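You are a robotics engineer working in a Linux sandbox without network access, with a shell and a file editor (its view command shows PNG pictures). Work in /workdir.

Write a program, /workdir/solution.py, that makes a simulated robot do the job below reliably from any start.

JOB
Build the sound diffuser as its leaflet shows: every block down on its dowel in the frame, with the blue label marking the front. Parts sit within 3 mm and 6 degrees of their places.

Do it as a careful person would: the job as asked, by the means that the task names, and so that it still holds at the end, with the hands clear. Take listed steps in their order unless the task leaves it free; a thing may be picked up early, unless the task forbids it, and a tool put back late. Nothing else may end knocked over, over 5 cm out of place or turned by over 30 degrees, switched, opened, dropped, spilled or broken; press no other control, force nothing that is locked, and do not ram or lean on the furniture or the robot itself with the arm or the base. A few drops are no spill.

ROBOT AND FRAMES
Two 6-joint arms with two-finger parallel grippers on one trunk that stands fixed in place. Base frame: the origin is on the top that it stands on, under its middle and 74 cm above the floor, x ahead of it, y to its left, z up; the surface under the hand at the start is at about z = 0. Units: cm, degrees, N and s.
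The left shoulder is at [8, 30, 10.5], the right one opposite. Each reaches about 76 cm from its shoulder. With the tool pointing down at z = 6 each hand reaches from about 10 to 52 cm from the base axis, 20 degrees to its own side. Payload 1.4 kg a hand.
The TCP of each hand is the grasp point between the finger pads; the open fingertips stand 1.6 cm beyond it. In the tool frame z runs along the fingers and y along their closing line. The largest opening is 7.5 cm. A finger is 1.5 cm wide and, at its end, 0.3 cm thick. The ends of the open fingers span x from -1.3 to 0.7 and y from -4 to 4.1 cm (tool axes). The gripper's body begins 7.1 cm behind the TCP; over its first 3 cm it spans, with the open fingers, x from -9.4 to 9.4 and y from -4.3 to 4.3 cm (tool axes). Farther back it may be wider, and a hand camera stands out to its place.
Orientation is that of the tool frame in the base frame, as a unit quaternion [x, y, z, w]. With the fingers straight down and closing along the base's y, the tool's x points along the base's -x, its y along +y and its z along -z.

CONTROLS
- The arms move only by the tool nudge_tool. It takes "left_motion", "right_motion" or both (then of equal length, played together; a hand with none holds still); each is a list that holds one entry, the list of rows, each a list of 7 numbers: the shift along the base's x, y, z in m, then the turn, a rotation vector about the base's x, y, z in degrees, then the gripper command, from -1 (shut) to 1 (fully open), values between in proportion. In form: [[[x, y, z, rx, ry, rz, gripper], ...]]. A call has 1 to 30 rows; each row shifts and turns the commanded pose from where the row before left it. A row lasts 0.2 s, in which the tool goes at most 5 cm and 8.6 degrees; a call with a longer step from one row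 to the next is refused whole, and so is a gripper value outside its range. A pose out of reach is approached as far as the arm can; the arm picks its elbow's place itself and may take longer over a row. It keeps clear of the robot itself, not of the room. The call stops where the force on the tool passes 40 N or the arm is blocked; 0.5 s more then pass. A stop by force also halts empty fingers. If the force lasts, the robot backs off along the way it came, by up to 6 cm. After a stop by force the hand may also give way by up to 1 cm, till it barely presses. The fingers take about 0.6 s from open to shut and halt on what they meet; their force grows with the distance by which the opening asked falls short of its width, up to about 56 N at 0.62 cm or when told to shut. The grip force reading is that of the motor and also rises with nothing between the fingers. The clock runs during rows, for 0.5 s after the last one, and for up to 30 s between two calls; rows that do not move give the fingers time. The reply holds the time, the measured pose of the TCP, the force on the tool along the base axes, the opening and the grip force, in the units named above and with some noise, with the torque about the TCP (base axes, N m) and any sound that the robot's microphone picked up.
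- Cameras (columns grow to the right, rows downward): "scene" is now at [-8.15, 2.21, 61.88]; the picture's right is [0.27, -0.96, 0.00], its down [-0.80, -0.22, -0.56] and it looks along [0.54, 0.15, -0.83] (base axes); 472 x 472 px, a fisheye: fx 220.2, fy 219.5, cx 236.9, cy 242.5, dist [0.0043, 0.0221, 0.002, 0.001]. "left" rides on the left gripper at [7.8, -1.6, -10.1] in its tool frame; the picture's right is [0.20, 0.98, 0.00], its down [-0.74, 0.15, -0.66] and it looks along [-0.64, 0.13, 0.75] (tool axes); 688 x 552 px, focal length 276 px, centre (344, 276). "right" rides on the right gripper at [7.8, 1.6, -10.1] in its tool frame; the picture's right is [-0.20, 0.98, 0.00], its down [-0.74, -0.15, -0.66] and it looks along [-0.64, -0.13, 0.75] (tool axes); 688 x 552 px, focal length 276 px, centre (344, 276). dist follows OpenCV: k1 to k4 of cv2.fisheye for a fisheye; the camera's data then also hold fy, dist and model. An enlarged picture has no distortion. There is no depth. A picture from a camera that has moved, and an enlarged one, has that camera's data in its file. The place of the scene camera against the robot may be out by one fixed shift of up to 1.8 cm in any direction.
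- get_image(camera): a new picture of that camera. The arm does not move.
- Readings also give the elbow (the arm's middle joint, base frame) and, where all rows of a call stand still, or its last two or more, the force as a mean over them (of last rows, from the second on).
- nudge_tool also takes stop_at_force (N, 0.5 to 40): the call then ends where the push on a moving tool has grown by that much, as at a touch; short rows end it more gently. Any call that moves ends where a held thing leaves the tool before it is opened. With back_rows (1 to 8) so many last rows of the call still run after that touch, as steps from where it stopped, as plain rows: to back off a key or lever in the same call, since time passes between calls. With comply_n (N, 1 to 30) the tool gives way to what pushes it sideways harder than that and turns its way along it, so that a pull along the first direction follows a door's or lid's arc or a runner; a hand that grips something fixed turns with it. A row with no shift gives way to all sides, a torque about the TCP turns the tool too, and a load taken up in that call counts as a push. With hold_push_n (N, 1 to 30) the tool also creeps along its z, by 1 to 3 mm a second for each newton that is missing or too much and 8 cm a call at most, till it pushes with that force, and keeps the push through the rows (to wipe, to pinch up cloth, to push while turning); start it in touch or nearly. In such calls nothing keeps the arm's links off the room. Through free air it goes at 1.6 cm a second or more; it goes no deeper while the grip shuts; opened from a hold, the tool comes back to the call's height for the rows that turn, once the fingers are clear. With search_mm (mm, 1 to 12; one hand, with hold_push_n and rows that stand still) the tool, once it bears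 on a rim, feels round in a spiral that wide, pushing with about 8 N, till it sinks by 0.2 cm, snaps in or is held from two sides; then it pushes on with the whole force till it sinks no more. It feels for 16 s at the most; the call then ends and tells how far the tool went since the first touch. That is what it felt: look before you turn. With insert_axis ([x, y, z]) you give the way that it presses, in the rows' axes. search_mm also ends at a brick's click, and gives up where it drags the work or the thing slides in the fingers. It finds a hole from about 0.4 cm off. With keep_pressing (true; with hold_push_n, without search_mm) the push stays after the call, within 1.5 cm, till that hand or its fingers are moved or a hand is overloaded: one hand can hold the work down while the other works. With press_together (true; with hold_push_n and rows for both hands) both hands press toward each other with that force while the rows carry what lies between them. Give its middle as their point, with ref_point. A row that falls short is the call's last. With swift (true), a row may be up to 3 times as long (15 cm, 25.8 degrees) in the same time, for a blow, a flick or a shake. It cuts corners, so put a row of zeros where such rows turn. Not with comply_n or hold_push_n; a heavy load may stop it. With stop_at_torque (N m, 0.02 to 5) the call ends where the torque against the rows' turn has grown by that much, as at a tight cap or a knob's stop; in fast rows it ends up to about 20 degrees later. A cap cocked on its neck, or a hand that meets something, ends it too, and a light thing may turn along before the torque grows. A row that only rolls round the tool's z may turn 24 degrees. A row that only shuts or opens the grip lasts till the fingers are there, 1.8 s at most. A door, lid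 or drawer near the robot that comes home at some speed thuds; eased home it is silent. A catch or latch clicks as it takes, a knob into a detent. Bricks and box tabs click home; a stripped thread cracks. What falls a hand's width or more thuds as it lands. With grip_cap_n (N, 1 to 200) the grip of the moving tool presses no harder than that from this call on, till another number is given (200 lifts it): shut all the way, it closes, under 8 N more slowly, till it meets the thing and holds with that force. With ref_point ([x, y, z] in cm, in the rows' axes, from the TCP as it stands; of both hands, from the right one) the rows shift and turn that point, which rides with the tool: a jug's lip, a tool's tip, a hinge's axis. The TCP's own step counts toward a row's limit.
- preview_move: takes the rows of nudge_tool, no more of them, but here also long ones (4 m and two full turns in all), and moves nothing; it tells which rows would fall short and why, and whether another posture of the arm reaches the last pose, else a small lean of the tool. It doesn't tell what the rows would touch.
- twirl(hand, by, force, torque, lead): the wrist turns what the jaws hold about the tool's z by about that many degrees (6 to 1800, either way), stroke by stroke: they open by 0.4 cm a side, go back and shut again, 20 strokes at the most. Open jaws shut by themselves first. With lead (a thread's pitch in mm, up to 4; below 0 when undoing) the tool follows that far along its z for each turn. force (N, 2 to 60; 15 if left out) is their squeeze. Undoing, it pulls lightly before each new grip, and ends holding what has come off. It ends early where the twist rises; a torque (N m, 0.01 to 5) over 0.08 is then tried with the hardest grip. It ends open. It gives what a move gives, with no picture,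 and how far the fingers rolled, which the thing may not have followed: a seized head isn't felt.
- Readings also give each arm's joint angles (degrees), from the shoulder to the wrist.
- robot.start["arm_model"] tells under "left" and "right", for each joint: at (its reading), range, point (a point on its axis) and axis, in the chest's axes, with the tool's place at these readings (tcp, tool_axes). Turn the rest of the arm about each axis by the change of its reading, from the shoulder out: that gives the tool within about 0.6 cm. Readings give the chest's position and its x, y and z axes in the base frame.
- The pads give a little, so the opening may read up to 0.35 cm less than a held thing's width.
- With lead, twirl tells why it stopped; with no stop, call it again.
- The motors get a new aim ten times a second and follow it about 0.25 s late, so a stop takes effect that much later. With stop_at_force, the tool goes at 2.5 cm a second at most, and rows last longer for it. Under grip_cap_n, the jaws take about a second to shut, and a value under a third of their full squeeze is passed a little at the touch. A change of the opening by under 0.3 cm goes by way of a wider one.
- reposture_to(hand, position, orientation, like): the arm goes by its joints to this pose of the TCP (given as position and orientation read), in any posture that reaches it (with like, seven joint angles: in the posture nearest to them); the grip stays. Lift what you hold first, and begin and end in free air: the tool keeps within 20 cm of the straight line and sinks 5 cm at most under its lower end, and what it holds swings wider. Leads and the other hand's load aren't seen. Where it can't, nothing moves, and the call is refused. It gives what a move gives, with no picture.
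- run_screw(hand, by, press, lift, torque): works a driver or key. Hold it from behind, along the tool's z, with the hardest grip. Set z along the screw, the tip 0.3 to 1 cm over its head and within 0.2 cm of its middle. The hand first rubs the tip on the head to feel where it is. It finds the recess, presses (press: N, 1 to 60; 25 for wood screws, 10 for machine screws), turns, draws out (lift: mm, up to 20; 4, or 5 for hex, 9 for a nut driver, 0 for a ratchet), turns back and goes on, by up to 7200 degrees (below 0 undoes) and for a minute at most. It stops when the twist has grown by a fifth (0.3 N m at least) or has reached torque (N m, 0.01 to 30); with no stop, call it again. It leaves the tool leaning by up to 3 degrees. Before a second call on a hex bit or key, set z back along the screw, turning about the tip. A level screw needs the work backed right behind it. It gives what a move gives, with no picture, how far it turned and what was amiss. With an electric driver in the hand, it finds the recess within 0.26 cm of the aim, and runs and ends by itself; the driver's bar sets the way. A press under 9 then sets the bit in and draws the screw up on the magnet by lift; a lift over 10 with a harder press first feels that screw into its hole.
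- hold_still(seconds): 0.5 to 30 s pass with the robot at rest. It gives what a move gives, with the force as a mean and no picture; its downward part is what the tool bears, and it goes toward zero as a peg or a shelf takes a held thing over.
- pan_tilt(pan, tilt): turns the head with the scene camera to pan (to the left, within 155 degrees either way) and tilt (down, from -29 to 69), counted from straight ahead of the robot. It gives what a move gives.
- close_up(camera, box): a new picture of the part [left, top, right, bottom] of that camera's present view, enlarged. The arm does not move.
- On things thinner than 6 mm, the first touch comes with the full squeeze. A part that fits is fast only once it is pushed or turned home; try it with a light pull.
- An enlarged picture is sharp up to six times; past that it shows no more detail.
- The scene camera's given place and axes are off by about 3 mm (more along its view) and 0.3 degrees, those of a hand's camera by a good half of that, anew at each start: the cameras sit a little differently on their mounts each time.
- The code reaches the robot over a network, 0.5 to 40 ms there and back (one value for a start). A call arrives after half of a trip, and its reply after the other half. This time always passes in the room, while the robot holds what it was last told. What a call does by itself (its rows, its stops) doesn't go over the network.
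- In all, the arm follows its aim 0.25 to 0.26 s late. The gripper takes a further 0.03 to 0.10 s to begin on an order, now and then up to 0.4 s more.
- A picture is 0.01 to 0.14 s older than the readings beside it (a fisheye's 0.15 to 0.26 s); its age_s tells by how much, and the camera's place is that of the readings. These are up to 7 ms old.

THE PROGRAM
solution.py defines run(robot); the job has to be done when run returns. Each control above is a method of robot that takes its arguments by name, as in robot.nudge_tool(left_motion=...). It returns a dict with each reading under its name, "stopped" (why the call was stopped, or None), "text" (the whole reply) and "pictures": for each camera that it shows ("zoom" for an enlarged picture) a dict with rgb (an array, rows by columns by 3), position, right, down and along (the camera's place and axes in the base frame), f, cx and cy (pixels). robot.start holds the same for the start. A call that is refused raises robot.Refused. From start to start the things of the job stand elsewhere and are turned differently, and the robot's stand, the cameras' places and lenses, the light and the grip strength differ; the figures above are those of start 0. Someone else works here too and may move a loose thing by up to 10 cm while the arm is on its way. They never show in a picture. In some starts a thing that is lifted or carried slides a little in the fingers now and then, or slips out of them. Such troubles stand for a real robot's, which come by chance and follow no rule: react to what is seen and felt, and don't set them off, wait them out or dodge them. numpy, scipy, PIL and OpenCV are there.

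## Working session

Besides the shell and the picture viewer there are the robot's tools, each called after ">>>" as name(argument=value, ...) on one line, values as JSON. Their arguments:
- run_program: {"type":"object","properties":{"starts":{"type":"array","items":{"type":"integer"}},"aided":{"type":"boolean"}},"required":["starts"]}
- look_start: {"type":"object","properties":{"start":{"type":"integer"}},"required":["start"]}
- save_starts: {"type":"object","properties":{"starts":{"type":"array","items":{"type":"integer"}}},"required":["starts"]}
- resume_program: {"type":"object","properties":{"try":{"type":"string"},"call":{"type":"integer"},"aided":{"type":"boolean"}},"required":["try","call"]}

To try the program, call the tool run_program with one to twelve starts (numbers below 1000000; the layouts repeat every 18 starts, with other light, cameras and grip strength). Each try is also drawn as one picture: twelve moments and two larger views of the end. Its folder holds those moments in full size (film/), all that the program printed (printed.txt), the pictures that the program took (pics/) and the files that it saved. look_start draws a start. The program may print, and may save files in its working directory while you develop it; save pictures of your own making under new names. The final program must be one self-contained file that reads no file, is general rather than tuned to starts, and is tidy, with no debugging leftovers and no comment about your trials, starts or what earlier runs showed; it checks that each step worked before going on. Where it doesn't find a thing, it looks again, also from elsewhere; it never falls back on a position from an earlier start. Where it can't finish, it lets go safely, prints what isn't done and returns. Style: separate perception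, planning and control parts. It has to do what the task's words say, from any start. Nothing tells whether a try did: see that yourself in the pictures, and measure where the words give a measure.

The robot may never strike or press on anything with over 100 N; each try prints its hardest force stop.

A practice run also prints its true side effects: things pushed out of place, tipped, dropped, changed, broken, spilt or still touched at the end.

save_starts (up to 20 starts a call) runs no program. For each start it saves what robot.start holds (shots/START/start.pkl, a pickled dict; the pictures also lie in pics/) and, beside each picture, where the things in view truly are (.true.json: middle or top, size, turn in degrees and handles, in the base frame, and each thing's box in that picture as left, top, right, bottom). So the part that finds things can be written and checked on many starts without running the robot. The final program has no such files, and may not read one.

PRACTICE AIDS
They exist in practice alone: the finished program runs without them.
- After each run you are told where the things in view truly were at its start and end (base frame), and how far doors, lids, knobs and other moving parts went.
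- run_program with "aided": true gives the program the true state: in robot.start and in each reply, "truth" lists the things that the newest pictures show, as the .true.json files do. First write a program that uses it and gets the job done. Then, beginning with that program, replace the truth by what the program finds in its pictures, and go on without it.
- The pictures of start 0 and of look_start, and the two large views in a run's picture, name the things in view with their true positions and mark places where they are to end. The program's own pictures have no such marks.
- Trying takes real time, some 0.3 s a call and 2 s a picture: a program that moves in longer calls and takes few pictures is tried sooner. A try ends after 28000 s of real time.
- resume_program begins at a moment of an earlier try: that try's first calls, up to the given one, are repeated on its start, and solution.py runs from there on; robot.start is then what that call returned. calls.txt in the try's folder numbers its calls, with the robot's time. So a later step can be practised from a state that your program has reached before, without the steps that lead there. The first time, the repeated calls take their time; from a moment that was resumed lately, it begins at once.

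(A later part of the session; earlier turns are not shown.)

```bash
cd /workdir; cat src/a_base.py src/b_kit.py src/c_kin.py
```

```text
"""Builds the sound diffuser: twenty blocks go onto the dowels of the frame, as the leaflet shows."""
import itertools
from dataclasses import dataclass, field, replace
from functools import cached_property, lru_cache

import cv2
import numpy as np
from scipy.spatial.transform import Rotation


# ======================================================================================
# Geometry (centimetres and degrees)
# ======================================================================================

def turn(vector):
    """Rotation matrix of a rotation vector."""
    return cv2.Rodrigues(np.radians(np.asarray(vector, float)))[0]


def turn_vector(matrix):
    return Rotation.from_matrix(matrix[:3, :3]).as_rotvec(degrees=True)


def pose(rotation=None, position=(0, 0, 0)):
    result = np.eye(4)
    if rotation is not None:
        result[:3, :3] = rotation
    result[:3, 3] = position
    return result


def flat_pose(x, y, z=0.0, yaw=0.0):
    return pose(turn([0, 0, yaw]), [x, y, z])


def inverse(transform):
    return pose(transform[:3, :3].T, -transform[:3, :3].T @ transform[:3, 3])


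def apply(transform, points):
    return np.asarray(points, float) @ transform[:3, :3].T + transform[:3, 3]


def moved(transform, shift=(0, 0, 0), spin=(0, 0, 0)):
    """The pose shifted along, and turned in place about, the outer axes."""
    return pose(turn(spin) @ transform[:3, :3], transform[:3, 3] + shift)


def raised(transform, height):
    return pose(transform[:3, :3], transform[:3, 3] + [0, 0, height])


def difference(goal, start):
    """Shift and turn (six numbers) that lead from one pose to the other."""
    return np.r_[goal[:3, 3] - start[:3, 3], turn_vector(goal[:3, :3] @ start[:3, :3].T)]


def alike(a, b, distance, angle):
    error = difference(a, b)
    return length(error[:3]) < distance and length(error[3:]) < angle


def yaw_of(transform):
    return np.degrees(np.arctan2(transform[1, 0], transform[0, 0]))


def lean_of(transform):
    """Angle between the pose's z axis and the vertical."""
    return np.degrees(np.arccos(np.clip(transform[2, 2], -1, 1)))


def wrap(angle, period=360.0):
    return (angle + period / 2) % period - period / 2


def unit(vectors):
    return vectors / (np.linalg.norm(vectors, axis=-1, keepdims=True) + 1e-12)


def length(vector):
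    return float(np.linalg.norm(vector))


def axes_along(direction):
    """Some rotation whose z axis has this direction."""
    along = unit(direction)
    side = unit(np.cross(along, [0.01, 0.0, 1.0]))
    return np.c_[side, np.cross(along, side), along]


SQUARE_CORNERS = np.array([[1.0, 1.0], [-1.0, 1.0], [-1.0, -1.0], [1.0, -1.0]])
CORNER_SIGNS = np.array(list(itertools.product((-1, 1), repeat=3)), float)
BOX_EDGES = np.array([(a, a | bit) for a in range(8) for bit in (1, 2, 4) if not a & bit])


def face_points(fractions):
    """Points on the faces of the cube from -1 to 1, with the faces' normals."""
    pairs = np.array(list(itertools.product(fractions, repeat=2)))
    points, normals = ([np.roll(np.c_[np.full(len(pairs), side), flat], axis, axis=1)
                        for axis in range(3) for side in (-1.0, 1.0)] for flat in (pairs, 0 * pairs))
    return np.vstack(points), np.vstack(normals)


@dataclass
class Box:
    """A cuboid, given by the pose of its middle and its half sizes."""
    pose: np.ndarray
    half: np.ndarray

    def corners(self):
        return apply(self.pose, CORNER_SIGNS * self.half)

    def surface(self, count=4):
        """Points spread over the faces, up to their edges."""
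        return apply(self.pose, face_points(np.linspace(-1, 1, count))[0] * self.half)

    def distance(self, points):
        """Signed distance of points from the surface."""
        beyond = np.abs((points - self.pose[:3, 3]) @ self.pose[:3, :3]) - self.half
        return np.linalg.norm(np.maximum(beyond, 0), axis=-1) + np.minimum(beyond.max(axis=-1), 0)

    def entry(self, eye, rays, grow=0.0):
        """At what multiple of its length each ray enters the box (infinity if never), and across which axis."""
        start = (eye - self.pose[:3, 3]) @ self.pose[:3, :3]
        rays = rays @ self.pose[:3, :3] + 1e-12
        a, b = (-self.half - grow - start) / rays, (self.half + grow - start) / rays
        near = np.minimum(a, b)
        enter, leave = near.max(axis=-1), np.maximum(a, b).min(axis=-1)
        return np.where((enter < leave) & (leave > 0), enter, np.inf), near.argmax(axis=-1)

    def hides(self, eye, points, grow=-0.01):
        """Which of the points lie behind the box as seen from the eye."""
        return self.entry(eye, points - eye, grow)[0] < 1

    def gap(self, others):
        """The least distance from the other boxes; below zero where they overlap."""
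        points = self.surface(7)
        near = [box for box in others if box.distance(self.pose[:3, 3]) < length(self.half) + 5]
        return min([5.0] + [min(box.distance(points).min(), self.distance(box.corners()).min()) for box in near])

# ======================================================================================
# Model of the kit. The frame's own axes: x along its rows, y from the label to the back.
# ======================================================================================

CREAM, ORANGE, RED, BLACK, GREEN, BLUE, WHITE, OTHER = range(8)
KINDS = (CREAM, ORANGE, RED, BLACK)     # in the order of the leaflet's steps
NAMES = ("cream", "orange", "red", "black")
HEIGHTS = (2.8, 4.8, 6.8, 8.8)
WIDTH, ROUNDING = 3.8, 0.1
COLUMNS, ROWS, PITCH = 5, 4, 3.85
CELLS = list(itertools.product(range(COLUMNS), range(ROWS)))
OUTER, INNER = np.array([11.075, 9.55]), np.array([9.675, 7.75])
FLOOR, RIM, DOWEL_TOP, DOWEL_RADIUS = 1.2, 2.2, 2.5, 0.39
LABEL, LABEL_HALF = np.array([0, -(OUTER[1] + INNER[1]) / 2, RIM]), 3.5
EDGE_SPACING = 0.25
REACH = 68.0        # no block is looked for farther than this from the base of an arm


def cell_centre(cell):
    return (np.array(cell) - [(COLUMNS - 1) / 2, (ROWS - 1) / 2]) * PITCH


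def seat(cell, kind):
    """Pose in the frame of a block that is down on its dowel."""
    return flat_pose(*cell_centre(cell), FLOOR + HEIGHTS[kind] / 2)


def block_box(kind, where):
    return Box(where, np.array([WIDTH, WIDTH, HEIGHTS[kind]]) / 2)


def frame_boxes():
    middle, thick = (OUTER + INNER) / 2, (OUTER - INNER) / 2
    boxes = [Box(flat_pose(0, 0, FLOOR / 2), np.r_[OUTER, FLOOR / 2])]
    for side in (-1, 1):
        boxes.append(Box(flat_pose(side * middle[0], 0, RIM / 2), np.array([thick[0], OUTER[1], RIM / 2])))
        boxes.append(Box(flat_pose(0, side * middle[1], RIM / 2), np.array([OUTER[0], thick[1], RIM / 2])))
    return boxes


@dataclass
class Shape:
    """Points on the edges of a thing, and its solid parts."""
    points: np.ndarray
    tangents: np.ndarray
    faces: np.ndarray       # normals of the two faces that meet in a rounded edge; zeros for a sharp one
    boxes: list

    @staticmethod
    def of(edges, boxes):
        samples = []
        for a, b, faces in edges:
            count = max(1, round(length(b - a) / EDGE_SPACING) - 1)
            samples.append((np.linspace(a, b, count + 2)[1:-1], [unit(b - a)] * count, [faces] * count))
        return Shape(*(np.concatenate(part) for part in zip(*samples)), boxes)

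    def seen_from(self, eye):
        """Where the edge points appear to an eye (in the shape's axes), and which of them it sees."""
        visible = np.ones(len(self.points), bool)
        for box in self.boxes:
            visible[visible] = ~box.hides(eye, self.points[visible])
        facing = (self.faces * (eye - self.points)[:, None]).sum(axis=2, keepdims=True)
        shares = np.where((facing > 0).all(axis=1, keepdims=True), 1, np.abs(facing[:, ::-1]))
        return self.points + ROUNDING * (unit((self.faces * shares).sum(axis=1)) - self.faces.sum(axis=1)), visible


def rounded_edges(box):
    sides = CORNER_SIGNS[BOX_EDGES].mean(axis=1)
    return [(a, b, (box.pose[:3, :3] * side).T[side != 0]) for (a, b), side in zip(box.corners()[BOX_EDGES], sides)]


def ring_edges(outline, height):
    ring = np.c_[outline, np.full(len(outline), height)]
    return [(a, b, np.zeros((2, 3))) for a, b in zip(ring, np.roll(ring, 1, axis=0))]


@lru_cache(maxsize=None)
def block_shape(kind):
    box = block_box(kind, np.eye(4))
    return Shape.of(rounded_edges(box), [box])


def frame_shape(seated):
    """The frame with the blocks (a box for each filled cell) that sit in it."""
    edges = []
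    for half, height in ((OUTER, RIM), (INNER, RIM), (INNER, FLOOR)):
        edges += ring_edges(half * SQUARE_CORNERS, height)
    angles = np.radians(np.arange(0, 360, 30))
    circle = DOWEL_RADIUS * np.c_[np.cos(angles), np.sin(angles)]
    for cell in CELLS:
        edges += rounded_edges(seated[cell]) if cell in seated else ring_edges(cell_centre(cell) + circle,
                                                                              DOWEL_TOP - 0.12)
    return Shape.of(edges, frame_boxes() + list(seated.values()))


@dataclass(eq=False)
class Block:
    """A block's z axis runs from the end with the hole to the other end."""
    kind: int
    pose: np.ndarray
    ends_known: bool = True     # False while the hole might as well be at the other end

    @property
    def box(self):
        return block_box(self.kind, self.pose)

    @property
    def middle(self):
        return self.pose[:3, 3]

    @property
    def upright(self):
        return lean_of(self.pose) < 12

    @property
    def on_table(self):
        """Whether it rests on the table with one of its faces."""
        return np.sort(self.box.corners()[:, 2])[3] < 0.6

    def is_at(self, where):
        return length(where[:3, 3] - self.middle) < 0.8

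    def settled(self):
        """The block flat on the table with the face that is lowest."""
        axis = self.pose[:3, np.abs(self.pose[2, :3]).argmax()]
        tip = np.cross(axis * np.sign(axis[2]), [0, 0, 1])
        rotation = turn(unit(tip) * np.degrees(np.arcsin(length(tip)))) @ self.pose[:3, :3]
        return replace(self, pose=pose(rotation, [*self.middle[:2], np.abs(rotation[2]) @ self.box.half]))

    def reversed(self):
        return replace(self, pose=self.pose @ pose(turn([180, 0, 0])))


@dataclass
class Leaflet:
    panel: np.ndarray       # pose of its drawing of the diffuser from above
    scale: float            # of that drawing
    box: Box


@dataclass
class World:
    """What is known of the table."""
    bases: np.ndarray                               # of the arms
    frame: np.ndarray = None
    pattern: dict = None                            # cell: kind of block
    leaflet: Leaflet = None
    room: "Room" = None
    loose: list = field(default_factory=list)
    seated: dict = field(default_factory=dict)      # cell: box in the frame's axes

    def assembly(self):
        return [Box(self.frame @ box.pose, box.half) for box in frame_boxes() + list(self.seated.values())]

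    def dowels(self):
        return [Box(self.frame @ flat_pose(*cell_centre(cell)), np.array([0.33, 0.33, DOWEL_TOP]))
                for cell in CELLS if cell not in self.seated]

    def boxes(self, without=None):
        """The frame and the blocks in it and around it, but for the given one."""
        return [box for box in self.assembly() + self.loose_boxes() if not without or not without.is_at(box.pose)]

    def loose_boxes(self):
        return [block.box for block in self.loose]

    def remove(self, block):
        self.loose = [other for other in self.loose if not block.is_at(other.pose)]
        self.seated = {cell: box for cell, box in self.seated.items() if not block.is_at(self.frame @ box.pose)}

    def on_frame(self, block):
        return bool((np.abs(apply(inverse(self.frame), block.box.surface())[:, :2]) < INNER + 0.8).all(axis=1).any())

    def in_work_area(self, points):
        return ((self.room.distances(points)[0] > 1.5) & (self.leaflet.box.distance(points) > 0.5) & (points[:, 0] > 0)
                & (np.linalg.norm(points[:, None] - self.bases, axis=2).min(axis=1) < REACH))

    def fill(self, cell):
        self.seated[cell] = block_box(self.pattern[cell], seat(cell, self.pattern[cell]))

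    def open_cells(self, kind):
        return [cell for cell in CELLS if self.pattern[cell] == kind and cell not in self.seated]

    def missing(self, kind):
        kinds = [self.pattern[cell] for cell in self.seated] + [block.kind for block in self.loose]
        return len(CELLS) // len(KINDS) - kinds.count(kind)


# ======================================================================================
# Model of the robot
# ======================================================================================

TOOL_DOWN = np.diag([-1.0, 1.0, -1.0])
FULL_OPENING = 7.5
FINGER_TIP = np.array([0.35, 0.0, 1.6])
# Outline of a finger in the tool's x and z, with its thickness there.
FINGER_FRONT = np.array([[0.7, 1.55, 0.3], [0.8, -1.8, 0.95], [1.0, -4.6, 2.4], [1.0, -6.6, 2.4]])
FINGER_BACK = np.array([[-0.1, 1.55, 0.3], [-3.3, -1.8, 0.95], [-7.6, -4.6, 2.4], [-9.4, -5.0, 2.4]])
GRIPPER_BODY = Box(flat_pose(-4.3, 0, -7.6), np.array([5.1, 4.5, 1.2]))


def tool_pose(position, heading, tilt):
    """Fingers down, then swung out by tilt towards the heading."""
    return pose(turn([0, 0, heading]) @ turn([0, -tilt, 0]) @ TOOL_DOWN, position)


def finger_corners(opening, side):
    outline = np.vstack([FINGER_FRONT, FINGER_BACK])
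    return np.vstack([np.c_[outline[:, 0], side * (opening / 2 + part * outline[:, 2]), outline[:, 1]]
                      for part in (0, 1)])


class Kinematics:
    """One arm: a turning base, three joints that pitch, one that swings sideways and one that rolls."""
    JOINTS = [0, 1, 3, 4, 5, 6]
    SQUARE = np.array([0.0, 0.0, 90.0, 90.0, 90.0, 0.0])    # here all axes lie along the base's

    def __init__(self, start, hand):
        model = start["arm_model"][hand]
        chest = pose(np.array(start["chest axes"]).T, start["chest position"])
        self.range = np.array(model["range"])[self.JOINTS]
        self.points = apply(chest, model["point"])[self.JOINTS]
        self.axes = unit(np.array(model["axis"])[self.JOINTS] @ chest[:3, :3].T)
        tool = chest @ pose(Rotation.from_matrix(np.array(model["tool_axes"]).T).as_matrix(), model["tcp"])
        links = self.links(self.SQUARE - np.array(model["at"])[self.JOINTS])
        self.points = np.array([apply(link, point) for link, point in zip(links, self.points)])
        self.axes = np.round([link[:3, :3] @ axis for link, axis in zip(links, self.axes)])
        self.tool = links[-1] @ tool
        self.wrist = np.r_[self.points[5, :2], self.points[4, 2]]
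        self.base = self.points[0]

    def links(self, angles):
        chain, result = np.eye(4), []
        for angle, point, axis in zip(angles, self.points, self.axes):
            rotation = turn(axis * angle)
            chain = chain @ pose(rotation, point - rotation @ point)
            result.append(chain)
        return result

    def forward(self, joints):
        return self.links(joints - self.SQUARE)[-1] @ self.tool

    def skeleton(self, joints):
        """Shoulder, elbow, end of the forearm, wrist motor and wrist."""
        links = self.links(joints - self.SQUARE)
        motor = self.wrist + [5.5, 0, 0]
        return np.array([self.points[1], apply(links[1], self.points[2]), apply(links[2], self.points[3]),
                         apply(links[3], motor), apply(links[3], self.wrist)])

    def solve(self, tool):
        """Joint angles for a tool pose, whatever their ranges; None if the arm is too short."""
        motion = tool @ inverse(self.tool)
        wrist = apply(motion, self.wrist) - self.base
        heading = np.arctan2(wrist[1], wrist[0])
        m = turn([0, 0, -np.degrees(heading)]) @ motion[:3, :3]
        pitch, roll = np.arctan2(m[0, 2], m[2, 2]), np.arctan2(m[1, 0], m[1, 1])
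        swing = -np.arcsin(np.clip(m[1, 2], -1, 1))
        # In the arm's plane a point is the complex number height + i * reach.
        shoulder, elbow, end, middle = (complex(p[2], p[0]) for p in
                                        np.vstack([self.points[1:4], self.wrist]) - self.base)
        upper, fore = elbow - shoulder, end - elbow
        span = complex(wrist[2], np.hypot(*wrist[:2])) - (middle - end) * np.exp(1j * pitch) - shoulder
        cosine = (abs(span) ** 2 - abs(upper) ** 2 - abs(fore) ** 2) / (2 * abs(upper) * abs(fore))
        if abs(cosine) > 1:
            return None
        bend = np.arccos(cosine) - np.angle(fore / upper)
        lift = np.angle(span / (upper + fore * np.exp(1j * bend)))
        angles = np.degrees([heading, lift, bend, pitch - lift - bend, swing, roll])
        return self.SQUARE + angles * self.axes.sum(axis=1)

    def margin(self, joints):
        """How far the joints are from the nearest end of a range, or from a stretched elbow."""
        if joints is None:
            return -90.0
        return min(np.min(joints - self.range[:, 0]), np.min(self.range[:, 1] - joints), (joints[2] - 28) / 3)


def spheres_along(a, b, radius, spacing):
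    count = int(length(np.subtract(b, a)) / spacing) + 2
    return np.c_[np.linspace(a, b, count), np.full(count, radius)]


def box_along(a, b, radius):
    return Box(pose(axes_along(b - a), (a + b) / 2), np.array([0, 0, length(b - a) / 2]) + radius)


@lru_cache(maxsize=None)
def hand_spheres(opening, camera_side):
    """Spheres (x, y, z, radius) in the tool's axes that cover the hand, with more margin away from the tips."""
    parts = []
    for level in (0, 0.25, 0.5, 0.75, 1, 1.33, 1.67, 2, 3):
        front, back = (np.array([np.interp(level, range(4), column) for column in edge.T])
                       for edge in (FINGER_FRONT, FINGER_BACK))
        for side, thickness in itertools.product((-1, 1), (0, front[2])):
            y = side * (opening / 2 + thickness)
            parts.append(spheres_along([front[0], y, front[1]], [back[0], y, back[1]], 0.25 + 0.15 * level, 1.3))
    for y, z in itertools.product(np.linspace(-4.3, 4.3, 7), (-6.6, -8.5)):
        parts.append(spheres_along([-9.3, y, z], [0.7, y, z], 0.9, 1.6))
    camera = [8.5, 1.75 * camera_side, -11.0]
    parts += [[[*camera, 2.4]], spheres_along([-2, 0, -12.2], camera, 1.4, 1.5),
              spheres_along([-4.4, 0, -11], [-4.4, 0, -17], 4.0, 3)]
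    return np.vstack(parts)


class ArmModel:
    """An arm's shape, and where its tool truly is for a reading, as learnt from the hand's camera."""
    # Unknowns: six joint offsets, sag of three joints, shift of the arm's base, shift of the camera.
    SPREAD = np.array([1.2, 1.2, 1.2, 1.5, 1.5, 1.5, 0.5, 0.5, 0.5, 0.8, 0.8, 0.2, 0.12, 0.12, 0.12])
    NOISE = np.array([0.15, 0.15, 0.12, 0.35, 0.35, 0.35])

    def __init__(self, start, hand):
        self.hand, self.kinematics = hand, Kinematics(start, hand)
        self.mount = inverse(self.read(start)) @ camera_pose(start["pictures"][hand])
        self.errors, self.doubt = np.zeros(len(self.SPREAD)), np.diag(self.SPREAD ** 2)

    def read(self, reply):
        return pose(Rotation.from_quat(reply[self.hand + "_orientation"]).as_matrix(),
                    reply[self.hand + "_position"])

    def true_pose(self, reading, errors=None):
        errors = self.errors if errors is None else errors
        joints = self.kinematics.solve(reading)
        if joints is None:
            return moved(reading, errors[9:12])
        reach = np.linalg.norm((self.kinematics.skeleton(joints) - self.kinematics.base)[:, :2], axis=1)
        joints = joints + errors[:6]
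        joints[1:4] += errors[6:9] * (reach[4] - reach[:3]) / [30, 25, 7]
        return moved(self.kinematics.forward(joints), errors[9:12])

    def reading_for(self, tool):
        reading = tool
        for _ in range(3):
            error = difference(tool, self.true_pose(reading))
            reading = moved(reading, error[:3], error[3:])
        return reading

    def camera(self, reading, errors=None):
        errors = self.errors if errors is None else errors
        return self.true_pose(reading, errors) @ moved(self.mount, errors[12:])

    def learn(self, reading, camera):
        """Takes in where the camera truly was at this reading (a Kalman filter's step)."""
        expected = self.camera(reading)
        slopes = np.array([difference(self.camera(reading, self.errors + step), expected)
                           for step in 0.01 * np.eye(len(self.errors))]).T / 0.01
        gain = self.doubt @ slopes.T @ np.linalg.inv(slopes @ self.doubt @ slopes.T + np.diag(self.NOISE ** 2))
        self.errors = self.errors + gain @ difference(camera, expected)
        self.doubt = self.doubt - gain @ slopes @ self.doubt

    def joints(self, tool):
        """The joint readings, to a fraction of a degree, that put the tool at a true pose."""
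        joints = self.kinematics.solve(pose(tool[:3, :3], tool[:3, 3] - self.errors[9:12]))
        return None if joints is None else joints - self.offsets()

    def tool(self, joints):
        return moved(self.kinematics.forward(joints + self.offsets()), self.errors[9:12])

    def skeleton(self, joints):
        return self.kinematics.skeleton(joints + self.offsets()) + self.errors[9:12]

    def offsets(self):
        return self.errors[:6] + np.r_[0, self.errors[6:8], 0, 0, 0]

    def margin(self, tool):
        return self.kinematics.margin(self.joints(tool))

    @property
    def base(self):
        return np.r_[self.kinematics.base[:2] + self.errors[9:11], 0]

    def heading_to(self, point):
        return np.degrees(np.arctan2(point[1] - self.base[1], point[0] - self.base[0]))

    def pedestal(self):
        return Box(flat_pose(*self.base[:2], 6.5), np.array([4.0, 4.0, 6.5]))

    @property
    def parked(self):
        """Joint angles at which the arm is folded up, out of the head's view of the table."""
        return np.array([15.0 * np.sign(self.base[1]), -45.0, 94.0, 5.0, 90.0, 0.0])

    def eye(self, tool):
        return apply(tool, self.mount[:3, 3])

    def own_gap(self, joints, spheres):
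        """How much more room than the robot demands the spheres leave to the arm's shoulder and upper arm."""
        links = self.kinematics.links(joints + self.offsets() - Kinematics.SQUARE)
        x, y, _ = self.kinematics.base
        parts = (Box(links[0] @ flat_pose(x + 1.7, y, 7), np.array([3.0, 2.2, 5.6])),
                 Box(links[1] @ flat_pose(x + 2.0, y, 24), np.array([1.7, 3.4, 13.0])))
        return min(np.min(box.distance(spheres[:, :3] - self.errors[9:12]) - spheres[:, 3]) for box in parts) - 1.6

    def spheres(self, tool, opening):
        local = hand_spheres(round(opening, 1), np.sign(self.mount[1, 3]))
        return np.c_[apply(tool, local[:, :3]), local[:, 3]]

    def boxes(self, joints):
        """The whole arm, roughly."""
        shoulder, elbow, end, motor, wrist = self.skeleton(joints)
        tool, offset = self.tool(joints), 5 * unit(elbow - shoulder)
        return [self.pedestal(), Box(flat_pose(*self.base), np.array([4.3, 10.8, 0.3])),
                box_along(shoulder + 0.6 * offset, elbow, 3.6), box_along(elbow + offset, end, 4.2),
                box_along(motor, wrist, 4.0), Box(tool @ flat_pose(-4.3, 0, -7), np.array([5.5, 6.5, 9.0])),
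                Box(tool @ flat_pose(5, self.mount[1, 3], -11.3), np.array([5.8, 2.2, 2.2]))]
```

```bash
cd /workdir; cat src/h_job.py
```

```text
# ======================================================================================
# The job
# ======================================================================================

class Stuck(Exception):
    """The job can't be finished."""


class Scout:
    """Keeps the world up to date, with the head's camera and, where that falls short, with those of the hands."""

    def __init__(self, head, hands, planner):
        self.head, self.hands, self.planner, self.world = head, hands, planner, planner.world
        self.random = np.random.default_rng(0)
        self.unfound = 0        # blocks that the last search did not find

    def overview(self, points=None, tile=0.62):
        """A view from the head, with the arms masked out."""
        view = self.head.look(points, tile)
        for hand in self.hands.values():
            for box in hand.model.boxes(hand.joints) + ([hand.held.box] if hand.load else []):
                view.paint(view.usable, box.corners(), 0)
        return view

    def surroundings(self, radius=45.0):
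        angles = np.radians(np.arange(0, 360, 20))
        ring = self.world.frame[:3, 3] + radius * np.c_[0.6 * np.cos(angles), np.sin(angles), 0 * angles]
        return np.vstack([ring, ring + [0, 0, max(HEIGHTS)]])

    def close_views(self, points, count):
        """Views from the hands, one after the other, that between them show as many of the points as they can."""
        for _ in range(count):
            found = self.planner.viewpoint(points, self.random) if len(points) else None
            if not found:
                return
            arm, tool, seen = found
            hand, points = self.hands[arm], points[~seen]
            for other in self.hands.values():
                if other is not hand:
                    other.park()
            hand.grip = 0.0 if hand.load else OPENINGS[0]
            hand.travel(tool)
            yield hand.look()

    def face_frame(self):
        """Turns the head to the frame, and returns its view."""
        pans = [0, 35, -35, 70, -70, 0]
        while pans:
            pan = pans.pop(0)
            self.head.face(pan)
            view = self.overview()
            frame = find_frame(view, self.world)
            if frame is not None:
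                towards = frame[:3, 3] - view.eye
                bearing = np.degrees(np.arctan2(towards[1], towards[0]))
                if abs(bearing - pan) < 8 or not pans:
                    self.world.frame = self.head.level(view, frame)
                    return view
                pans[0] = bearing
        raise Stuck("the frame is not to be found")

    def study_leaflet(self):
        world, reading = self.world, {}
        corners = apply(world.leaflet.panel, np.c_[1.3 * world.leaflet.scale * OUTER * SQUARE_CORNERS, np.zeros(4)])
        for view in itertools.chain([self.overview(corners)], *(self.close_views(corners, 2) for _ in range(3))):
            reading.update(read_leaflet(view, world.leaflet, world.loose_boxes()))
            world.pattern = pattern_from(reading)
            if world.pattern:
                return
        raise Stuck("the leaflet can't be read")

    def survey(self):
        """Finds the frame, the leaflet and the blocks that are in plain view."""
        world, view = self.world, self.face_frame()
        world.leaflet = find_leaflet(view) or find_leaflet(self.overview(self.surroundings(60) + [0, 0, 8], 0.5))
        if not world.leaflet:
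            raise Stuck("the leaflet is not to be found")
        world.room = Room(view, world.bases, [])
        find_standing_blocks(view, world)
        world.room = Room(view, world.bases, world.boxes() + [world.leaflet.box])
        dev('blocks', len(world.loose), world.frame[:2, 3], yaw_of(world.frame), np.sort([b.q for b in world.loose])[:3])  # DEV
        return view

    def lacking(self):
        return sum(self.world.missing(kind) for kind in KINDS)

    def look_at_frame(self):
        """Follows the frame, and notes which blocks sit in it."""
        world = self.world
        for attempt in range(3):
            view = self.overview(Box(world.frame @ flat_pose(0, 0, 5), np.r_[OUTER + 1, 5]).corners())
            before = world.frame
            if not track_frame(view, world):
                track_frame(self.overview(self.surroundings()), world)
            elif alike(before, world.frame, 1.5, 8) or attempt:
                break
        else:
            raise Stuck("the frame is not to be found")
        for cell in CELLS:
            if cell in world.seated and is_seated(view, world, cell) is False:
                del world.seated[cell]
            elif cell not in world.seated and world.missing(world.pattern[cell]) > 0 and is_seated(view, world, cell):
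                world.fill(cell)
        return view

    def review(self):
        """Checks all that is known against new pictures, and searches for what is no longer where it was."""
        world, frame_view = self.world, self.look_at_frame()
        if world.loose:
            track_blocks(self.overview(np.vstack([box.corners() for box in world.loose_boxes()]), 1.0), world)
        if self.lacking() > self.unfound:
            self.search(frame_view)

    def start_afresh(self):
        self.world.loose = []
        self.search(self.look_at_frame())

    def search(self, frame_view):
        """Looks for the blocks that are lacking: from the head, then from the hands."""
        world, overview = self.world, self.overview(self.surroundings())
        find_standing_blocks(overview, world)
        for view in (frame_view, overview):
            find_fallen_blocks(view, world, self.random)
        self.search_closely(overview, True)

    def search_closely(self, overview, fallen):
        for view in self.close_views(hiding_places(overview, self.world), 6) if self.lacking() else ():
            find_standing_blocks(view, self.world)
            if fallen:
                find_fallen_blocks(view, self.world, self.random)
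            dev('hand search', self.lacking())  # DEV
            if not self.lacking():
                break
        self.unfound = self.lacking()


class Job:
    MAX_STEPS = 90

    def __init__(self, robot):
        arms = [ArmModel(robot.start, hand) for hand in ("left", "right")]
        self.world = World(np.array([arm.base for arm in arms]))
        self.planner = Planner(self.world, arms)
        self.hands = {arm: Hand(robot, arm, self.planner) for arm in arms}
        self.scout = Scout(Head(robot), self.hands, self.planner)

    def attempt(self, action, *arguments):
        """Returns what the action returns; after a setback None, with the hands withdrawn."""
        try:
            return action(*arguments)
        except Setback as setback:
            print(f"Looking again: {setback}.")
            dev('SETBACK', setback)  # DEV
            for hand in self.hands.values():
                hand.withdraw()
            return None

    def park(self):
        for hand in self.hands.values():
            hand.park()

    def free_hands(self):
        for arm, hand in self.hands.items():
            if hand.load:
                move = self.planner.put_away(arm, hand.held, hand.tool, hand.source)
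                if move is None:
                    raise Stuck("there is no place to put a block down")
                self.carry_out(move)

    def prepare(self):
        for hand in self.hands.values():
            hand.follow([hand.model.tool(joints) for joints in np.linspace(hand.joints, hand.model.parked, 30)], rest=0)
        view = self.scout.survey()
        for hand in self.hands.values():
            self.attempt(hand.calibrate)
            self.attempt(hand.park)
        self.scout.study_leaflet()
        self.attempt(self.scout.search_closely, view, False)
        self.world.room = Room(view, self.world.bases, self.world.boxes() + [self.world.leaflet.box])

    def carry_out(self, step):
        hand, tool = self.hands[step.arm], step.start if isinstance(step, Push) else step.block.pose @ step.grasp
        dev('STEP', type(step).__name__, hand.hand, NAMES[step.block.kind], step.block.middle, round(lean_of(step.block.pose)), getattr(step, 'cell', 0), 'cost', round(step.cost, 1), 'tilt', round(180 - lean_of(tool)), 'z', tool[2, 3].round(1))  # DEV
        try:
            if isinstance(step, Push):
                hand.push(step)
                return
            if not hand.load:
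                hand.take(step)
            tool = step.target @ step.grasp
            if step.cell:
                hand.insert(step)
            else:
                hand.put_down(step.target)
        except Setback:
            self.planner.setbacks.append((step.arm, tool))
            raise

    def advance(self):
        """Looks at the table and takes one step. Returns whether it saw the diffuser complete."""
        self.free_hands()
        self.park()
        self.scout.review()
        self.park()
        kind = next((kind for kind in KINDS if self.world.open_cells(kind)), None)
        if kind is None:
            return True
        step = self.planner.next_step(kind)
        if step is None:
            self.scout.start_afresh()
            self.park()
            step = self.planner.next_step(kind)
        if step is None:
            raise Stuck(f"no further {NAMES[kind]} block can be found and gripped")
        self.carry_out(step)
        return False

    def build(self):
        self.prepare()
        if not any(self.attempt(self.advance) for _ in range(self.MAX_STEPS)):
            raise Stuck("too many steps went wrong")

    def give_up(self, reason):
        """Lets go of what the hands hold, on whatever is below them, and tells what isn't done."""
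        for hand in self.hands.values():
            if hand.load:
                self.attempt(hand.sink, hand.tool[2, 3])
                hand.release(RELEASE_OPENING)
        if self.world.room:
            self.attempt(self.park)
        print(f"Not done: {reason}; {len(CELLS) - len(self.world.seated)} of the blocks are not in the frame.")


def run(robot):
    job = Job(robot)
    try:
        job.build()
    except (Stuck, Setback, robot.Refused) as reason:
        job.give_up(reason)
    else:
        print("The diffuser is complete.")
```

```bash
cd /workdir; cat src/e_plan.py
```

```text
# ======================================================================================
# Planning
# ======================================================================================

PAD = np.array([0.05, 0.0, 0.8])    # middle of the part of the pads that holds a block
DEPTHS = (1.5, 1.0, 0.65)           # how far below the block's top that point may grip
TILTS = range(-15, 50, 5)
OPENINGS = (6.0, 5.0)               # of the fingers on their way to a block
RELEASE_OPENING = 4.7
APPROACH = 4.5                      # height of the hand above its grasp when it takes aim
RISE = 2.6                          # the part of that way which is straight down
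HOVER = 1.6                         # height of a carried block above its neighbours when it takes aim
SIDESTEP, SLACK = 0.16, 0.04        # how far it shuns an edge, with and without room on the other side
PUSH_LENGTHS = (2.5, 5.0)
MIN_MARGIN = 3.0                    # to the ends of the joints' ranges
EASY = 9.0                          # the highest cost of a move into the frame for which no detour is sought
MAST = Box(flat_pose(-1, 0, 32), np.array([4.5, 4.5, 32.0]))
SIDES = np.array([[0.0, 1, 0], [-1, 0, 0], [0, -1, 0], [1, 0, 0]])


def grasp_pose(box, closing, tilt, depth, start=np.zeros(3)):
    """The tool's pose, in the box's axes, that grips it across one of its axes, above the start point."""
    up = box.pose[2, :3]
    up = unit(up - closing * (up @ closing))
    rotation = np.c_[np.cross(closing, up), closing, up] @ turn([0, -tilt, 0]) @ TOOL_DOWN
    point = start + up * (np.min((box.half - start * np.sign(up)) / (np.abs(up) + 1e-6)) - depth)
    return pose(rotation, point - rotation @ PAD)


def as_gripped(where):
    """A block's pose in the tool's axes after the shutting fingers have squared and centred it."""
    across = where[:3, np.abs(where[1, :3]).argmax()]
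    return moved(where, [0, -where[1, 3], 0], np.degrees(np.cross(across * np.sign(across[1]), [0, 1, 0])))


def edges_around(world, cell):
    """The heights of the edges that a block passes on its way down into a cell, the highest first.

    With each comes the offset from the cell's middle at which the block best keeps clear of the edges there.
    """
    towards = {DOWEL_TOP: []}
    for other, box in world.seated.items():
        step = np.subtract(other, cell)
        if np.abs(step).max() == 1:
            towards.setdefault(round(box.pose[2, 3] + box.half[2], 2), []).append(step / np.abs(step).sum() ** 2)
    edges, low, high = [], np.full(2, -SIDESTEP), np.full(2, SIDESTEP)
    for height in sorted(towards, reverse=True):
        steps = np.array(towards[height] + [[0, 0]])
        edges.append((height, np.clip(-2 * SIDESTEP * (steps.max(axis=0) + steps.min(axis=0)), low, high)))
        low, high = np.where(steps.min(axis=0) == -1, -SLACK, low), np.where(steps.max(axis=0) == 1, SLACK, high)
    return edges


def hover_rise(world, cell):
    """How far above its seat a block is held while the hand takes aim."""
    return edges_around(world, cell)[0][0] + HOVER - FLOOR


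@dataclass
class Move:
    """One block taken up and put down by one hand; into a cell, or else onto the table."""
    arm: ArmModel
    block: Block
    grasp: np.ndarray               # the tool in the block's axes
    opening: float
    cost: float
    target: np.ndarray = None       # the block's pose at the end
    cell: tuple = None


@dataclass
class Push:
    """A block that can't be gripped where it is, slid along by the shut fingers."""
    arm: ArmModel
    block: Block
    start: np.ndarray               # poses of the tool
    end: np.ndarray
    target: np.ndarray              # the block's pose at the end
    cost: float


def cheapest(moves):
    return min((move for move in moves if move), key=lambda move: move.cost, default=None)


class Space:
    """Tells how well an arm, with what it holds, keeps clear of a set of things."""

    def __init__(self, world, arm, boxes):
        self.arm, self.room = arm, world.room
        self.boxes = boxes + [world.leaflet.box, MAST]
        self.centres = np.array([box.pose[:3, 3] for box in self.boxes])
        self.rotations = np.array([box.pose[:3, :3] for box in self.boxes])
        self.halves = np.array([box.half for box in self.boxes])

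    def to_boxes(self, points, chosen=slice(None)):
        beyond = np.abs((points - self.centres[chosen, None]) @ self.rotations[chosen]) - self.halves[chosen, None]
        return np.sqrt((np.maximum(beyond, 0) ** 2).sum(axis=2)) + np.minimum(beyond.max(axis=2), 0)

    def gap(self, spheres):
        """The least distance of the spheres from the things, the walls and the clutter; 4 at the most."""
        points, radii = spheres[:, :3], spheres[:, 3]
        middle = points.mean(axis=0)
        near = self.to_boxes(middle[None])[:, 0] < np.max(np.linalg.norm(points - middle, axis=1) + radii) + 4
        distances = np.vstack([self.to_boxes(points, near), *self.room.distances(points)])
        return min(4.0, float(np.min(distances - radii)))

    def box_gap(self, box):
        points = box.surface()
        return self.gap(np.c_[points, np.zeros(len(points))])

    def in_sight(self, eye, points):
        """Which of the points no thing hides from an eye."""
        start = (eye - self.centres[:, None]) @ self.rotations
        rays = (points - eye) @ self.rotations + 1e-12
        a, b = (-self.halves[:, None] - start) / rays, (self.halves[:, None] - start) / rays
        enter, leave = np.minimum(a, b).max(axis=2), np.maximum(a, b).min(axis=2)
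        return ~((enter < leave) & (enter < 1) & (leave > 0)).any(axis=0)

    def clearance(self, tool, opening, load=None):
        joints = self.arm.joints(tool)
        if joints is None:
            return -9.0
        hand = self.arm.spheres(tool, opening)
        _, _, end, motor, _ = self.arm.skeleton(joints)
        spheres = np.vstack([hand, [[*motor, 5.0], [*end, 5.5]]])
        gaps = [self.gap(spheres), 3 * np.min(spheres[:, 2] - spheres[:, 3]), 3 * self.arm.own_gap(joints, hand)]
        if load is not None:
            box = Box(tool @ load.pose, load.half)
            gaps += [self.box_gap(box) - 0.3, box.corners()[:, 2].min(), box.gap([self.arm.pedestal()])]
        return float(min(gaps))

    def strain(self, tool, opening, rise=RISE):
        """The cost of working at a pose and straight above it; None if that can't be done."""
        margin = self.arm.margin(raised(tool, rise))
        if margin >= MIN_MARGIN:
            margin = min(margin, self.arm.margin(raised(tool, -0.5)))
        if margin < MIN_MARGIN:
            return None
        gap = self.clearance(tool, opening)
        if gap >= 0:
            gap = min(gap, self.clearance(raised(tool, rise), opening))
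        if gap < 0:
            return None
        hidden = 1 - self.in_sight(self.arm.eye(tool), apply(tool, PAD) + [0, 0, 1] + CORNER_SIGNS * [1.4, 1.4, 0.7])
        return 8 / margin + 0.6 / (gap + 0.15) + 2.5 * hidden.mean()

    def lifted(self, tool, height):
        """A pose above this one, leaning outward and shifted as little as the arm's reach allows."""
        offset = (tool[:3, 3] - self.arm.base) * [1, 1, 0]
        out = unit(offset)
        shift = out * np.interp(length(offset), [12, 20, 40], [0.15, 0, -0.05])
        for lean in range(0, 65, 3):
            above = moved(raised(tool, max(0, height - tool[2, 3])), lean * shift, lean * np.cross(out, [0, 0, 1]))
            if self.arm.margin(above) >= MIN_MARGIN:
                return above
        return tool

    def path(self, start, goal, opening, load=None):
        """Poses that lead from start to goal, no higher than it takes to keep clear; None if none do."""
        ends = np.array([start[:3, 3], goal[:3, 3]])
        at_ends = np.array([self.clearance(tool, opening, load) for tool in (start, goal)])
        best, best_slack = None, -0.8
        for height in (14, 17, 20, 23, 27, 32, 11, 0) if load is None else (0, 8, 11, 14, 17, 20, 23, 27, 32):
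            stops = [self.arm.joints(t) for t in (start, self.lifted(start, height), self.lifted(goal, height), goal)]
            if min(self.arm.kinematics.margin(stop) for stop in stops) < -2:
                continue
            poses = [self.arm.tool(joints) for a, b in zip(stops, stops[1:])
                     for joints in np.linspace(a, b, int(np.abs(b - a).max() / 2) + 2)[1:]]
            slack = np.inf
            for tool in poses:
                wanted = min(1.5, *(at_ends - 0.2 + 0.1 * np.linalg.norm((ends - tool[:3, 3])[:, :2], axis=1)))
                slack = min(slack, self.clearance(tool, opening, load) - wanted)
                if slack < best_slack:
                    break
            if slack >= 0:
                return poses
            if slack > best_slack:
                best, best_slack = poses, slack
        return best


class Planner:
    """Chooses which hand takes which block to where, and how it grips."""

    def __init__(self, world, arms, setbacks=()):
        self.world, self.arms = world, arms
        self.setbacks = list(setbacks)      # (arm, tool pose) where a step went wrong

    def space(self, arm, without=None):
        others = [box for other in self.arms if other is not arm for box in other.boxes(other.parked)]
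        return Space(self.world, arm, self.world.boxes(without) + others)

    def without(self, block):
        """A planner for the table as it is once this block has been taken up."""
        world = replace(self.world)
        world.remove(block)
        return Planner(world, self.arms, self.setbacks)

    def cost(self, space, tool, opening, rise=RISE):
        strain = space.strain(tool, opening, rise)
        if strain is None:
            return None
        return strain + sum(3.0 for arm, other in self.setbacks if arm is space.arm and alike(tool, other, 2, 20))

    def next_step(self, kind):
        """What to do next for the blocks of one kind, after clearing the frame of strays; None if nothing helps."""
        strays = [block for block in self.world.loose if self.world.on_frame(block)]
        blocks = strays or [block for block in self.world.loose if block.kind == kind]
        fittings = {arm: self.fittings(arm, kind) for arm in self.arms if not strays}
        move = cheapest(move for block in blocks if block.upright for move in self.direct_moves(block, fittings))
        if move and move.cost < EASY:
            return move
        worth = move.cost - 2 if move else np.inf
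        step = next(filter(None, (self.relay(block, fittings, worth) for block in blocks)), None)
        if not move and (not step or step.cost > 15):
            step = cheapest([step] + [self.push(block) for block in blocks if not self.is_handy(block)])
        return step or move or self.make_room(blocks)

    def is_handy(self, block):
        return block.upright and any(move.cost < 5 for arm in self.arms for move in self.picks(arm, block))

    # ---- from the table into the frame ----

    def pick(self, space, block, grasp, depth):
        """The start of a move, with the better opening of the fingers; None if this grasp can't be made."""
        for opening in OPENINGS:
            cost = self.cost(space, block.pose @ grasp, opening)
            if cost is not None:
                return Move(space.arm, block, grasp, opening, cost + 0.5 * (OPENINGS[0] - opening) + DEPTHS[0] - depth)
        return None

    def fitting_cost(self, space, tool, cell):
        return self.cost(space, tool, RELEASE_OPENING, hover_rise(self.world, cell))

    def fittings(self, arm, kind):
        """For each tilt and depth of the grip, the best way (cost, cell, tool pose) to put a block into the frame."""
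        space, best = self.space(arm), {}
        for cell, tilt, side in itertools.product(self.world.open_cells(kind), TILTS, SIDES):
            for depth in DEPTHS[::-1]:
                tool = self.world.frame @ seat(cell, kind) @ grasp_pose(block_box(kind, np.eye(4)), side, tilt, depth)
                cost = self.fitting_cost(space, tool, cell)
                if cost is None:
                    break
                cost += ((tilt - 10) / 20) ** 2
                if cost < best.get((tilt, depth), [np.inf])[0]:
                    best[tilt, depth] = (cost, cell, tool)
        return best

    def direct_moves(self, block, fittings):
        for arm, ways in fittings.items():
            space, least = self.space(arm, block), np.inf
            for (tilt, depth), (cost, cell, tool) in sorted(ways.items(), key=lambda way: way[1][0]):
                for side in SIDES if cost + 1 < least else ():
                    move = self.pick(space, block, grasp_pose(block_box(block.kind, np.eye(4)), side, tilt, depth), depth)
                    if move:
                        least = min(least, move.cost + cost)
                        yield replace(move, cost=move.cost + cost, target=tool @ inverse(move.grasp), cell=cell)

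    # ---- onto a better place on the table ----

    def picks(self, arm, block):
        """All sorts of ways to take a block, however it lies; the best first."""
        space, moves = self.space(arm, block), []
        for side in (side for side in SIDES if abs(block.pose[2, :3] @ side) < 0.75):
            if abs(block.pose[2, 2]) < 0.9:
                offset, extra = np.array([0, 0, max(0.5, HEIGHTS[block.kind] / 2 - 1.4)]), 0.0
            else:
                offset, extra = np.cross(side, [0, 0, 1.1]), 1.5
            for tilt, depth, part in itertools.product(range(-48, 57, 8), DEPTHS[::2], (0, 1, -1)):
                move = self.pick(space, block, grasp_pose(block.box, side, tilt, depth, part * offset), depth)
                moves += [replace(move, cost=move.cost + extra * abs(part))] if move else []
        return sorted(moves, key=lambda move: move.cost)

    def free_spots(self, arm, near):
        """Places on the table in easy reach with room around them, the roomiest and nearest first."""
        points = np.c_[GRID[::4, ::4].reshape(-1, 2), np.ones(GRID[::4, ::4, 0].size)]
        points = points[(points[:, 0] > 8) & (np.abs(np.linalg.norm(points - arm.base, axis=1) - 31) < 14)]
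        room = np.vstack([self.space(arm).to_boxes(points), *self.world.room.distances(points)]).min(axis=0)
        spots = []
        for index in np.argsort(0.1 * np.linalg.norm(points - near, axis=1) - np.minimum(room, 8)):
            if room[index] > 4.2 and len(spots) < 10 and all(length(points[index, :2] - s) > 5.5 for s in spots):
                spots.append(points[index, :2])
        return spots

    def set_downs(self, picks, upright, spots):
        """Moves that stand a block up, or else lay it on its side: the best for each spot and direction."""
        if not picks:
            return []
        arm, box, rests = picks[0].arm, picks[0].block.box, []
        for pick in picks:
            closing = pick.grasp[:3, 1]
            for angle in (0, 8, -8, 15, -15) if upright else (90, -90, 75, -75, 105, -105):
                rotation = turn(angle * closing)
                rest = pose(rotation, [0, 0, np.abs(rotation[2]) @ box.half])
                hand = arm.spheres(rest @ pick.grasp, OPENINGS[0])
                if np.min(hand[:, 2] - hand[:, 3]) > 0.1:
                    tilt = 180 - lean_of(rest @ pick.grasp)
                    rests.append((pick.cost + abs(wrap(angle, 90)) / 5 + (tilt / 45) ** 2, pick, rest))
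        space, moves = self.space(arm), {}
        for cost, pick, rest in sorted(rests, key=lambda r: r[0])[:14]:
            axis = rest[:3, 0 if upright else 2]
            for (number, spot), yaw in itertools.product(enumerate(spots), range(0, 360, 30)):
                if (number, yaw) not in moves:
                    target = flat_pose(*spot, 0, yaw - np.degrees(np.arctan2(axis[1], axis[0]))) @ rest
                    more = self.cost(space, target @ pick.grasp, OPENINGS[0])
                    if more is not None and space.box_gap(Box(target, box.half)) > 1.2:
                        moves[number, yaw] = replace(pick, cost=cost + more + 0.15 * number, target=target)
        return sorted(moves.values(), key=lambda move: move.cost)

    def table_moves(self, block, upright, near=None, spot_count=10):
        """Moves that take a block to another place on the table, the best first."""
        after, moves = self.without(block), []
        near = (block.middle + self.world.frame[:3, 3]) / 2 if near is None else near
        for arm, belief in itertools.product(self.arms, [block] if block.ends_known else [block, block.reversed()]):
            moves += after.set_downs(after.picks(arm, belief), upright, after.free_spots(arm, near)[:spot_count])
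        return sorted(moves, key=lambda move: move.cost)

    def put_away(self, arm, block, tool, source):
        """The move that frees a hand of the block that it holds, best at the place where it was taken from."""
        picks = [Move(arm, block, inverse(block.pose) @ tool, OPENINGS[0], 0.0)]
        for upright, spots in itertools.product((True, False), ([source[:2]], self.free_spots(arm, source))):
            moves = self.set_downs(picks, upright, spots)
            if moves and (moves[0].cost < 5 or len(spots) > 1):
                return moves[0]
        return None

    def relay(self, block, fittings, worth):
        """A move after which the block goes into the frame at a lower cost than worth, or is nearer to standing."""
        if not block.upright or not fittings:
            return cheapest(self.table_moves(block, True)) or self.turn_over(block)
        after, best = self.without(block), None
        for near in (None, self.world.bases.mean(axis=0) + [18, 0, 0]):
            for move in self.table_moves(block, True, near)[::2]:
                onward = cheapest(after.direct_moves(Block(block.kind, move.target).settled(), fittings))
                if onward and onward.cost < worth:
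                    best, worth = move, onward.cost
                    if worth < EASY - 1:
                        return best
        return best

    def turn_over(self, block):
        """A move that lays a block on its side so that it can then be stood up."""
        after, lying = self.without(block), self.table_moves(block, False)
        handy = [move for move in lying if move.target[:2, 2] @ unit(move.arm.base - move.target[:3, 3])[:2] > 0.3]
        onward = (move for move in handy[:12] if after.table_moves(Block(block.kind, move.target), True, spot_count=4))
        return next(onward, lying[0] if lying and not block.on_table else None)

    def push(self, block):
        """A push that brings a block to where it has more room and is in better reach."""
        pushes, box = [], block.box
        height = 1.0 if block.on_table else block.middle[2]
        for arm, direction, way in itertools.product(self.arms, range(0, 360, 20), PUSH_LENGTHS):
            space, along = self.space(arm, block), turn([0, 0, direction])[:, 0]
            gaps = [space.box_gap(Box(moved(box.pose, part * way * along), box.half)) for part in (0, 0.5, 1)]
            off_reach = [abs(length(block.middle + part * way * along - arm.base) - 30) for part in (0, 1)]
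            gain = off_reach[0] - off_reach[1] + min(gaps[2], 2) - min(gaps[0], 2)
            if min(gaps[1:]) < min(gaps[0] - 0.2, 0.5) or gain < 0.2:
                continue
            tip = np.r_[block.middle[:2], height] - (np.max((block.middle - box.corners()) @ along) + 1.1) * along
            heading = arm.heading_to(tip)
            for swivel, tilt, lean in itertools.product(range(-90, 91, 45), (-35, -20, 0, 20), (5, 25)):
                rotation = (turn(lean * np.cross(along, [0, 0, 1])) @ tool_pose(tip, heading, tilt)[:3, :3]
                            @ turn([0, 0, swivel]))
                start = pose(rotation, tip - rotation @ FINGER_TIP)
                hand = arm.spheres(start, 0.0)
                to_block = box.distance(hand[:, :3])
                if to_block.min() < 0.5 or hand[to_block.argmin(), 2] > height + 2:
                    continue
                end = moved(start, (way + to_block.min()) * along)
                costs = [self.cost(space, tool, 0.0) for tool in (start, end)]
                if None not in costs:
                    pushes.append(Push(arm, block, start, end, moved(block.pose, way * along), 9 - gain + sum(costs) / 2))
        return cheapest(pushes)

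    def make_room(self, blocks):
        """A move that takes a neighbour of these blocks out of the way."""
        def distance(block):
            return min(length(block.middle - other.middle) for other in blocks)

        seated = [Block(self.world.pattern[cell], self.world.frame @ box.pose) for cell, box in self.world.seated.items()]
        for others, reach in ((self.world.loose, 20), (seated, 7)):
            for block in sorted((b for b in others if blocks and b not in blocks and distance(b) < reach), key=distance):
                for move in self.table_moves(block, True):
                    if distance(Block(block.kind, move.target)) > reach:
                        return move
        return None

    # ---- where to look from ----

    def frame_viewpoints(self, arm):
        """A few unlike poses from which the hand's camera sees the frame."""
        space, centre, poses = self.space(arm), self.world.frame[:3, 3], []
        heading, top = arm.heading_to(centre), max(box.corners()[:, 2].max() for box in self.world.assembly())
        for swivel, tilts in ((0, (20, 30, 40)), (50, (10, 20, 30)), (-50, (10, 20, 30)), (0, (0, 5, 10))):
            options = (tool_pose(centre + turn([0, 0, heading]) @ [-back, 0, max(height, top + 5)], heading + swivel, tilt)
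                       for back in range(0, 32, 4) for height in (13, 16) for tilt in tilts)
            poses += itertools.islice((tool for tool in options if arm.margin(tool) > 6
                                       and space.clearance(tool, OPENINGS[0]) > 3), 1)
        return poses

    def viewpoint(self, points, random):
        """The arm and pose whose camera sees most of the points from near, and which of them; None if none does."""
        best, most = None, 0.0
        for arm in self.arms:
            space = Space(self.world, arm, self.world.boxes() + [other.pedestal() for other in self.arms])
            for point in random.choice(points, 250):
                tool = tool_pose([0, 0, 0], arm.heading_to(point) + random.uniform(-115, 115), random.uniform(-35, 45))
                camera = tool @ arm.mount
                tool = moved(tool, point - apply(camera, [0, -0.35, 1] * np.full(3, random.uniform(20, 32))))
                if tool[2, 3] < 13 or arm.margin(tool) < 5 or space.clearance(tool, OPENINGS[0]) < 2.5:
                    continue
                x, y, z = apply(inverse(tool @ arm.mount), points).T
                seen = (np.abs(x) < z) & (y > -0.8 * z) & (y < -0.15 * z) & (z < 38) & space.in_sight(arm.eye(tool), points)
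                if np.sum(1 / z[seen]) > most:
                    best, most = (arm, tool, seen), np.sum(1 / z[seen])
        return best
```

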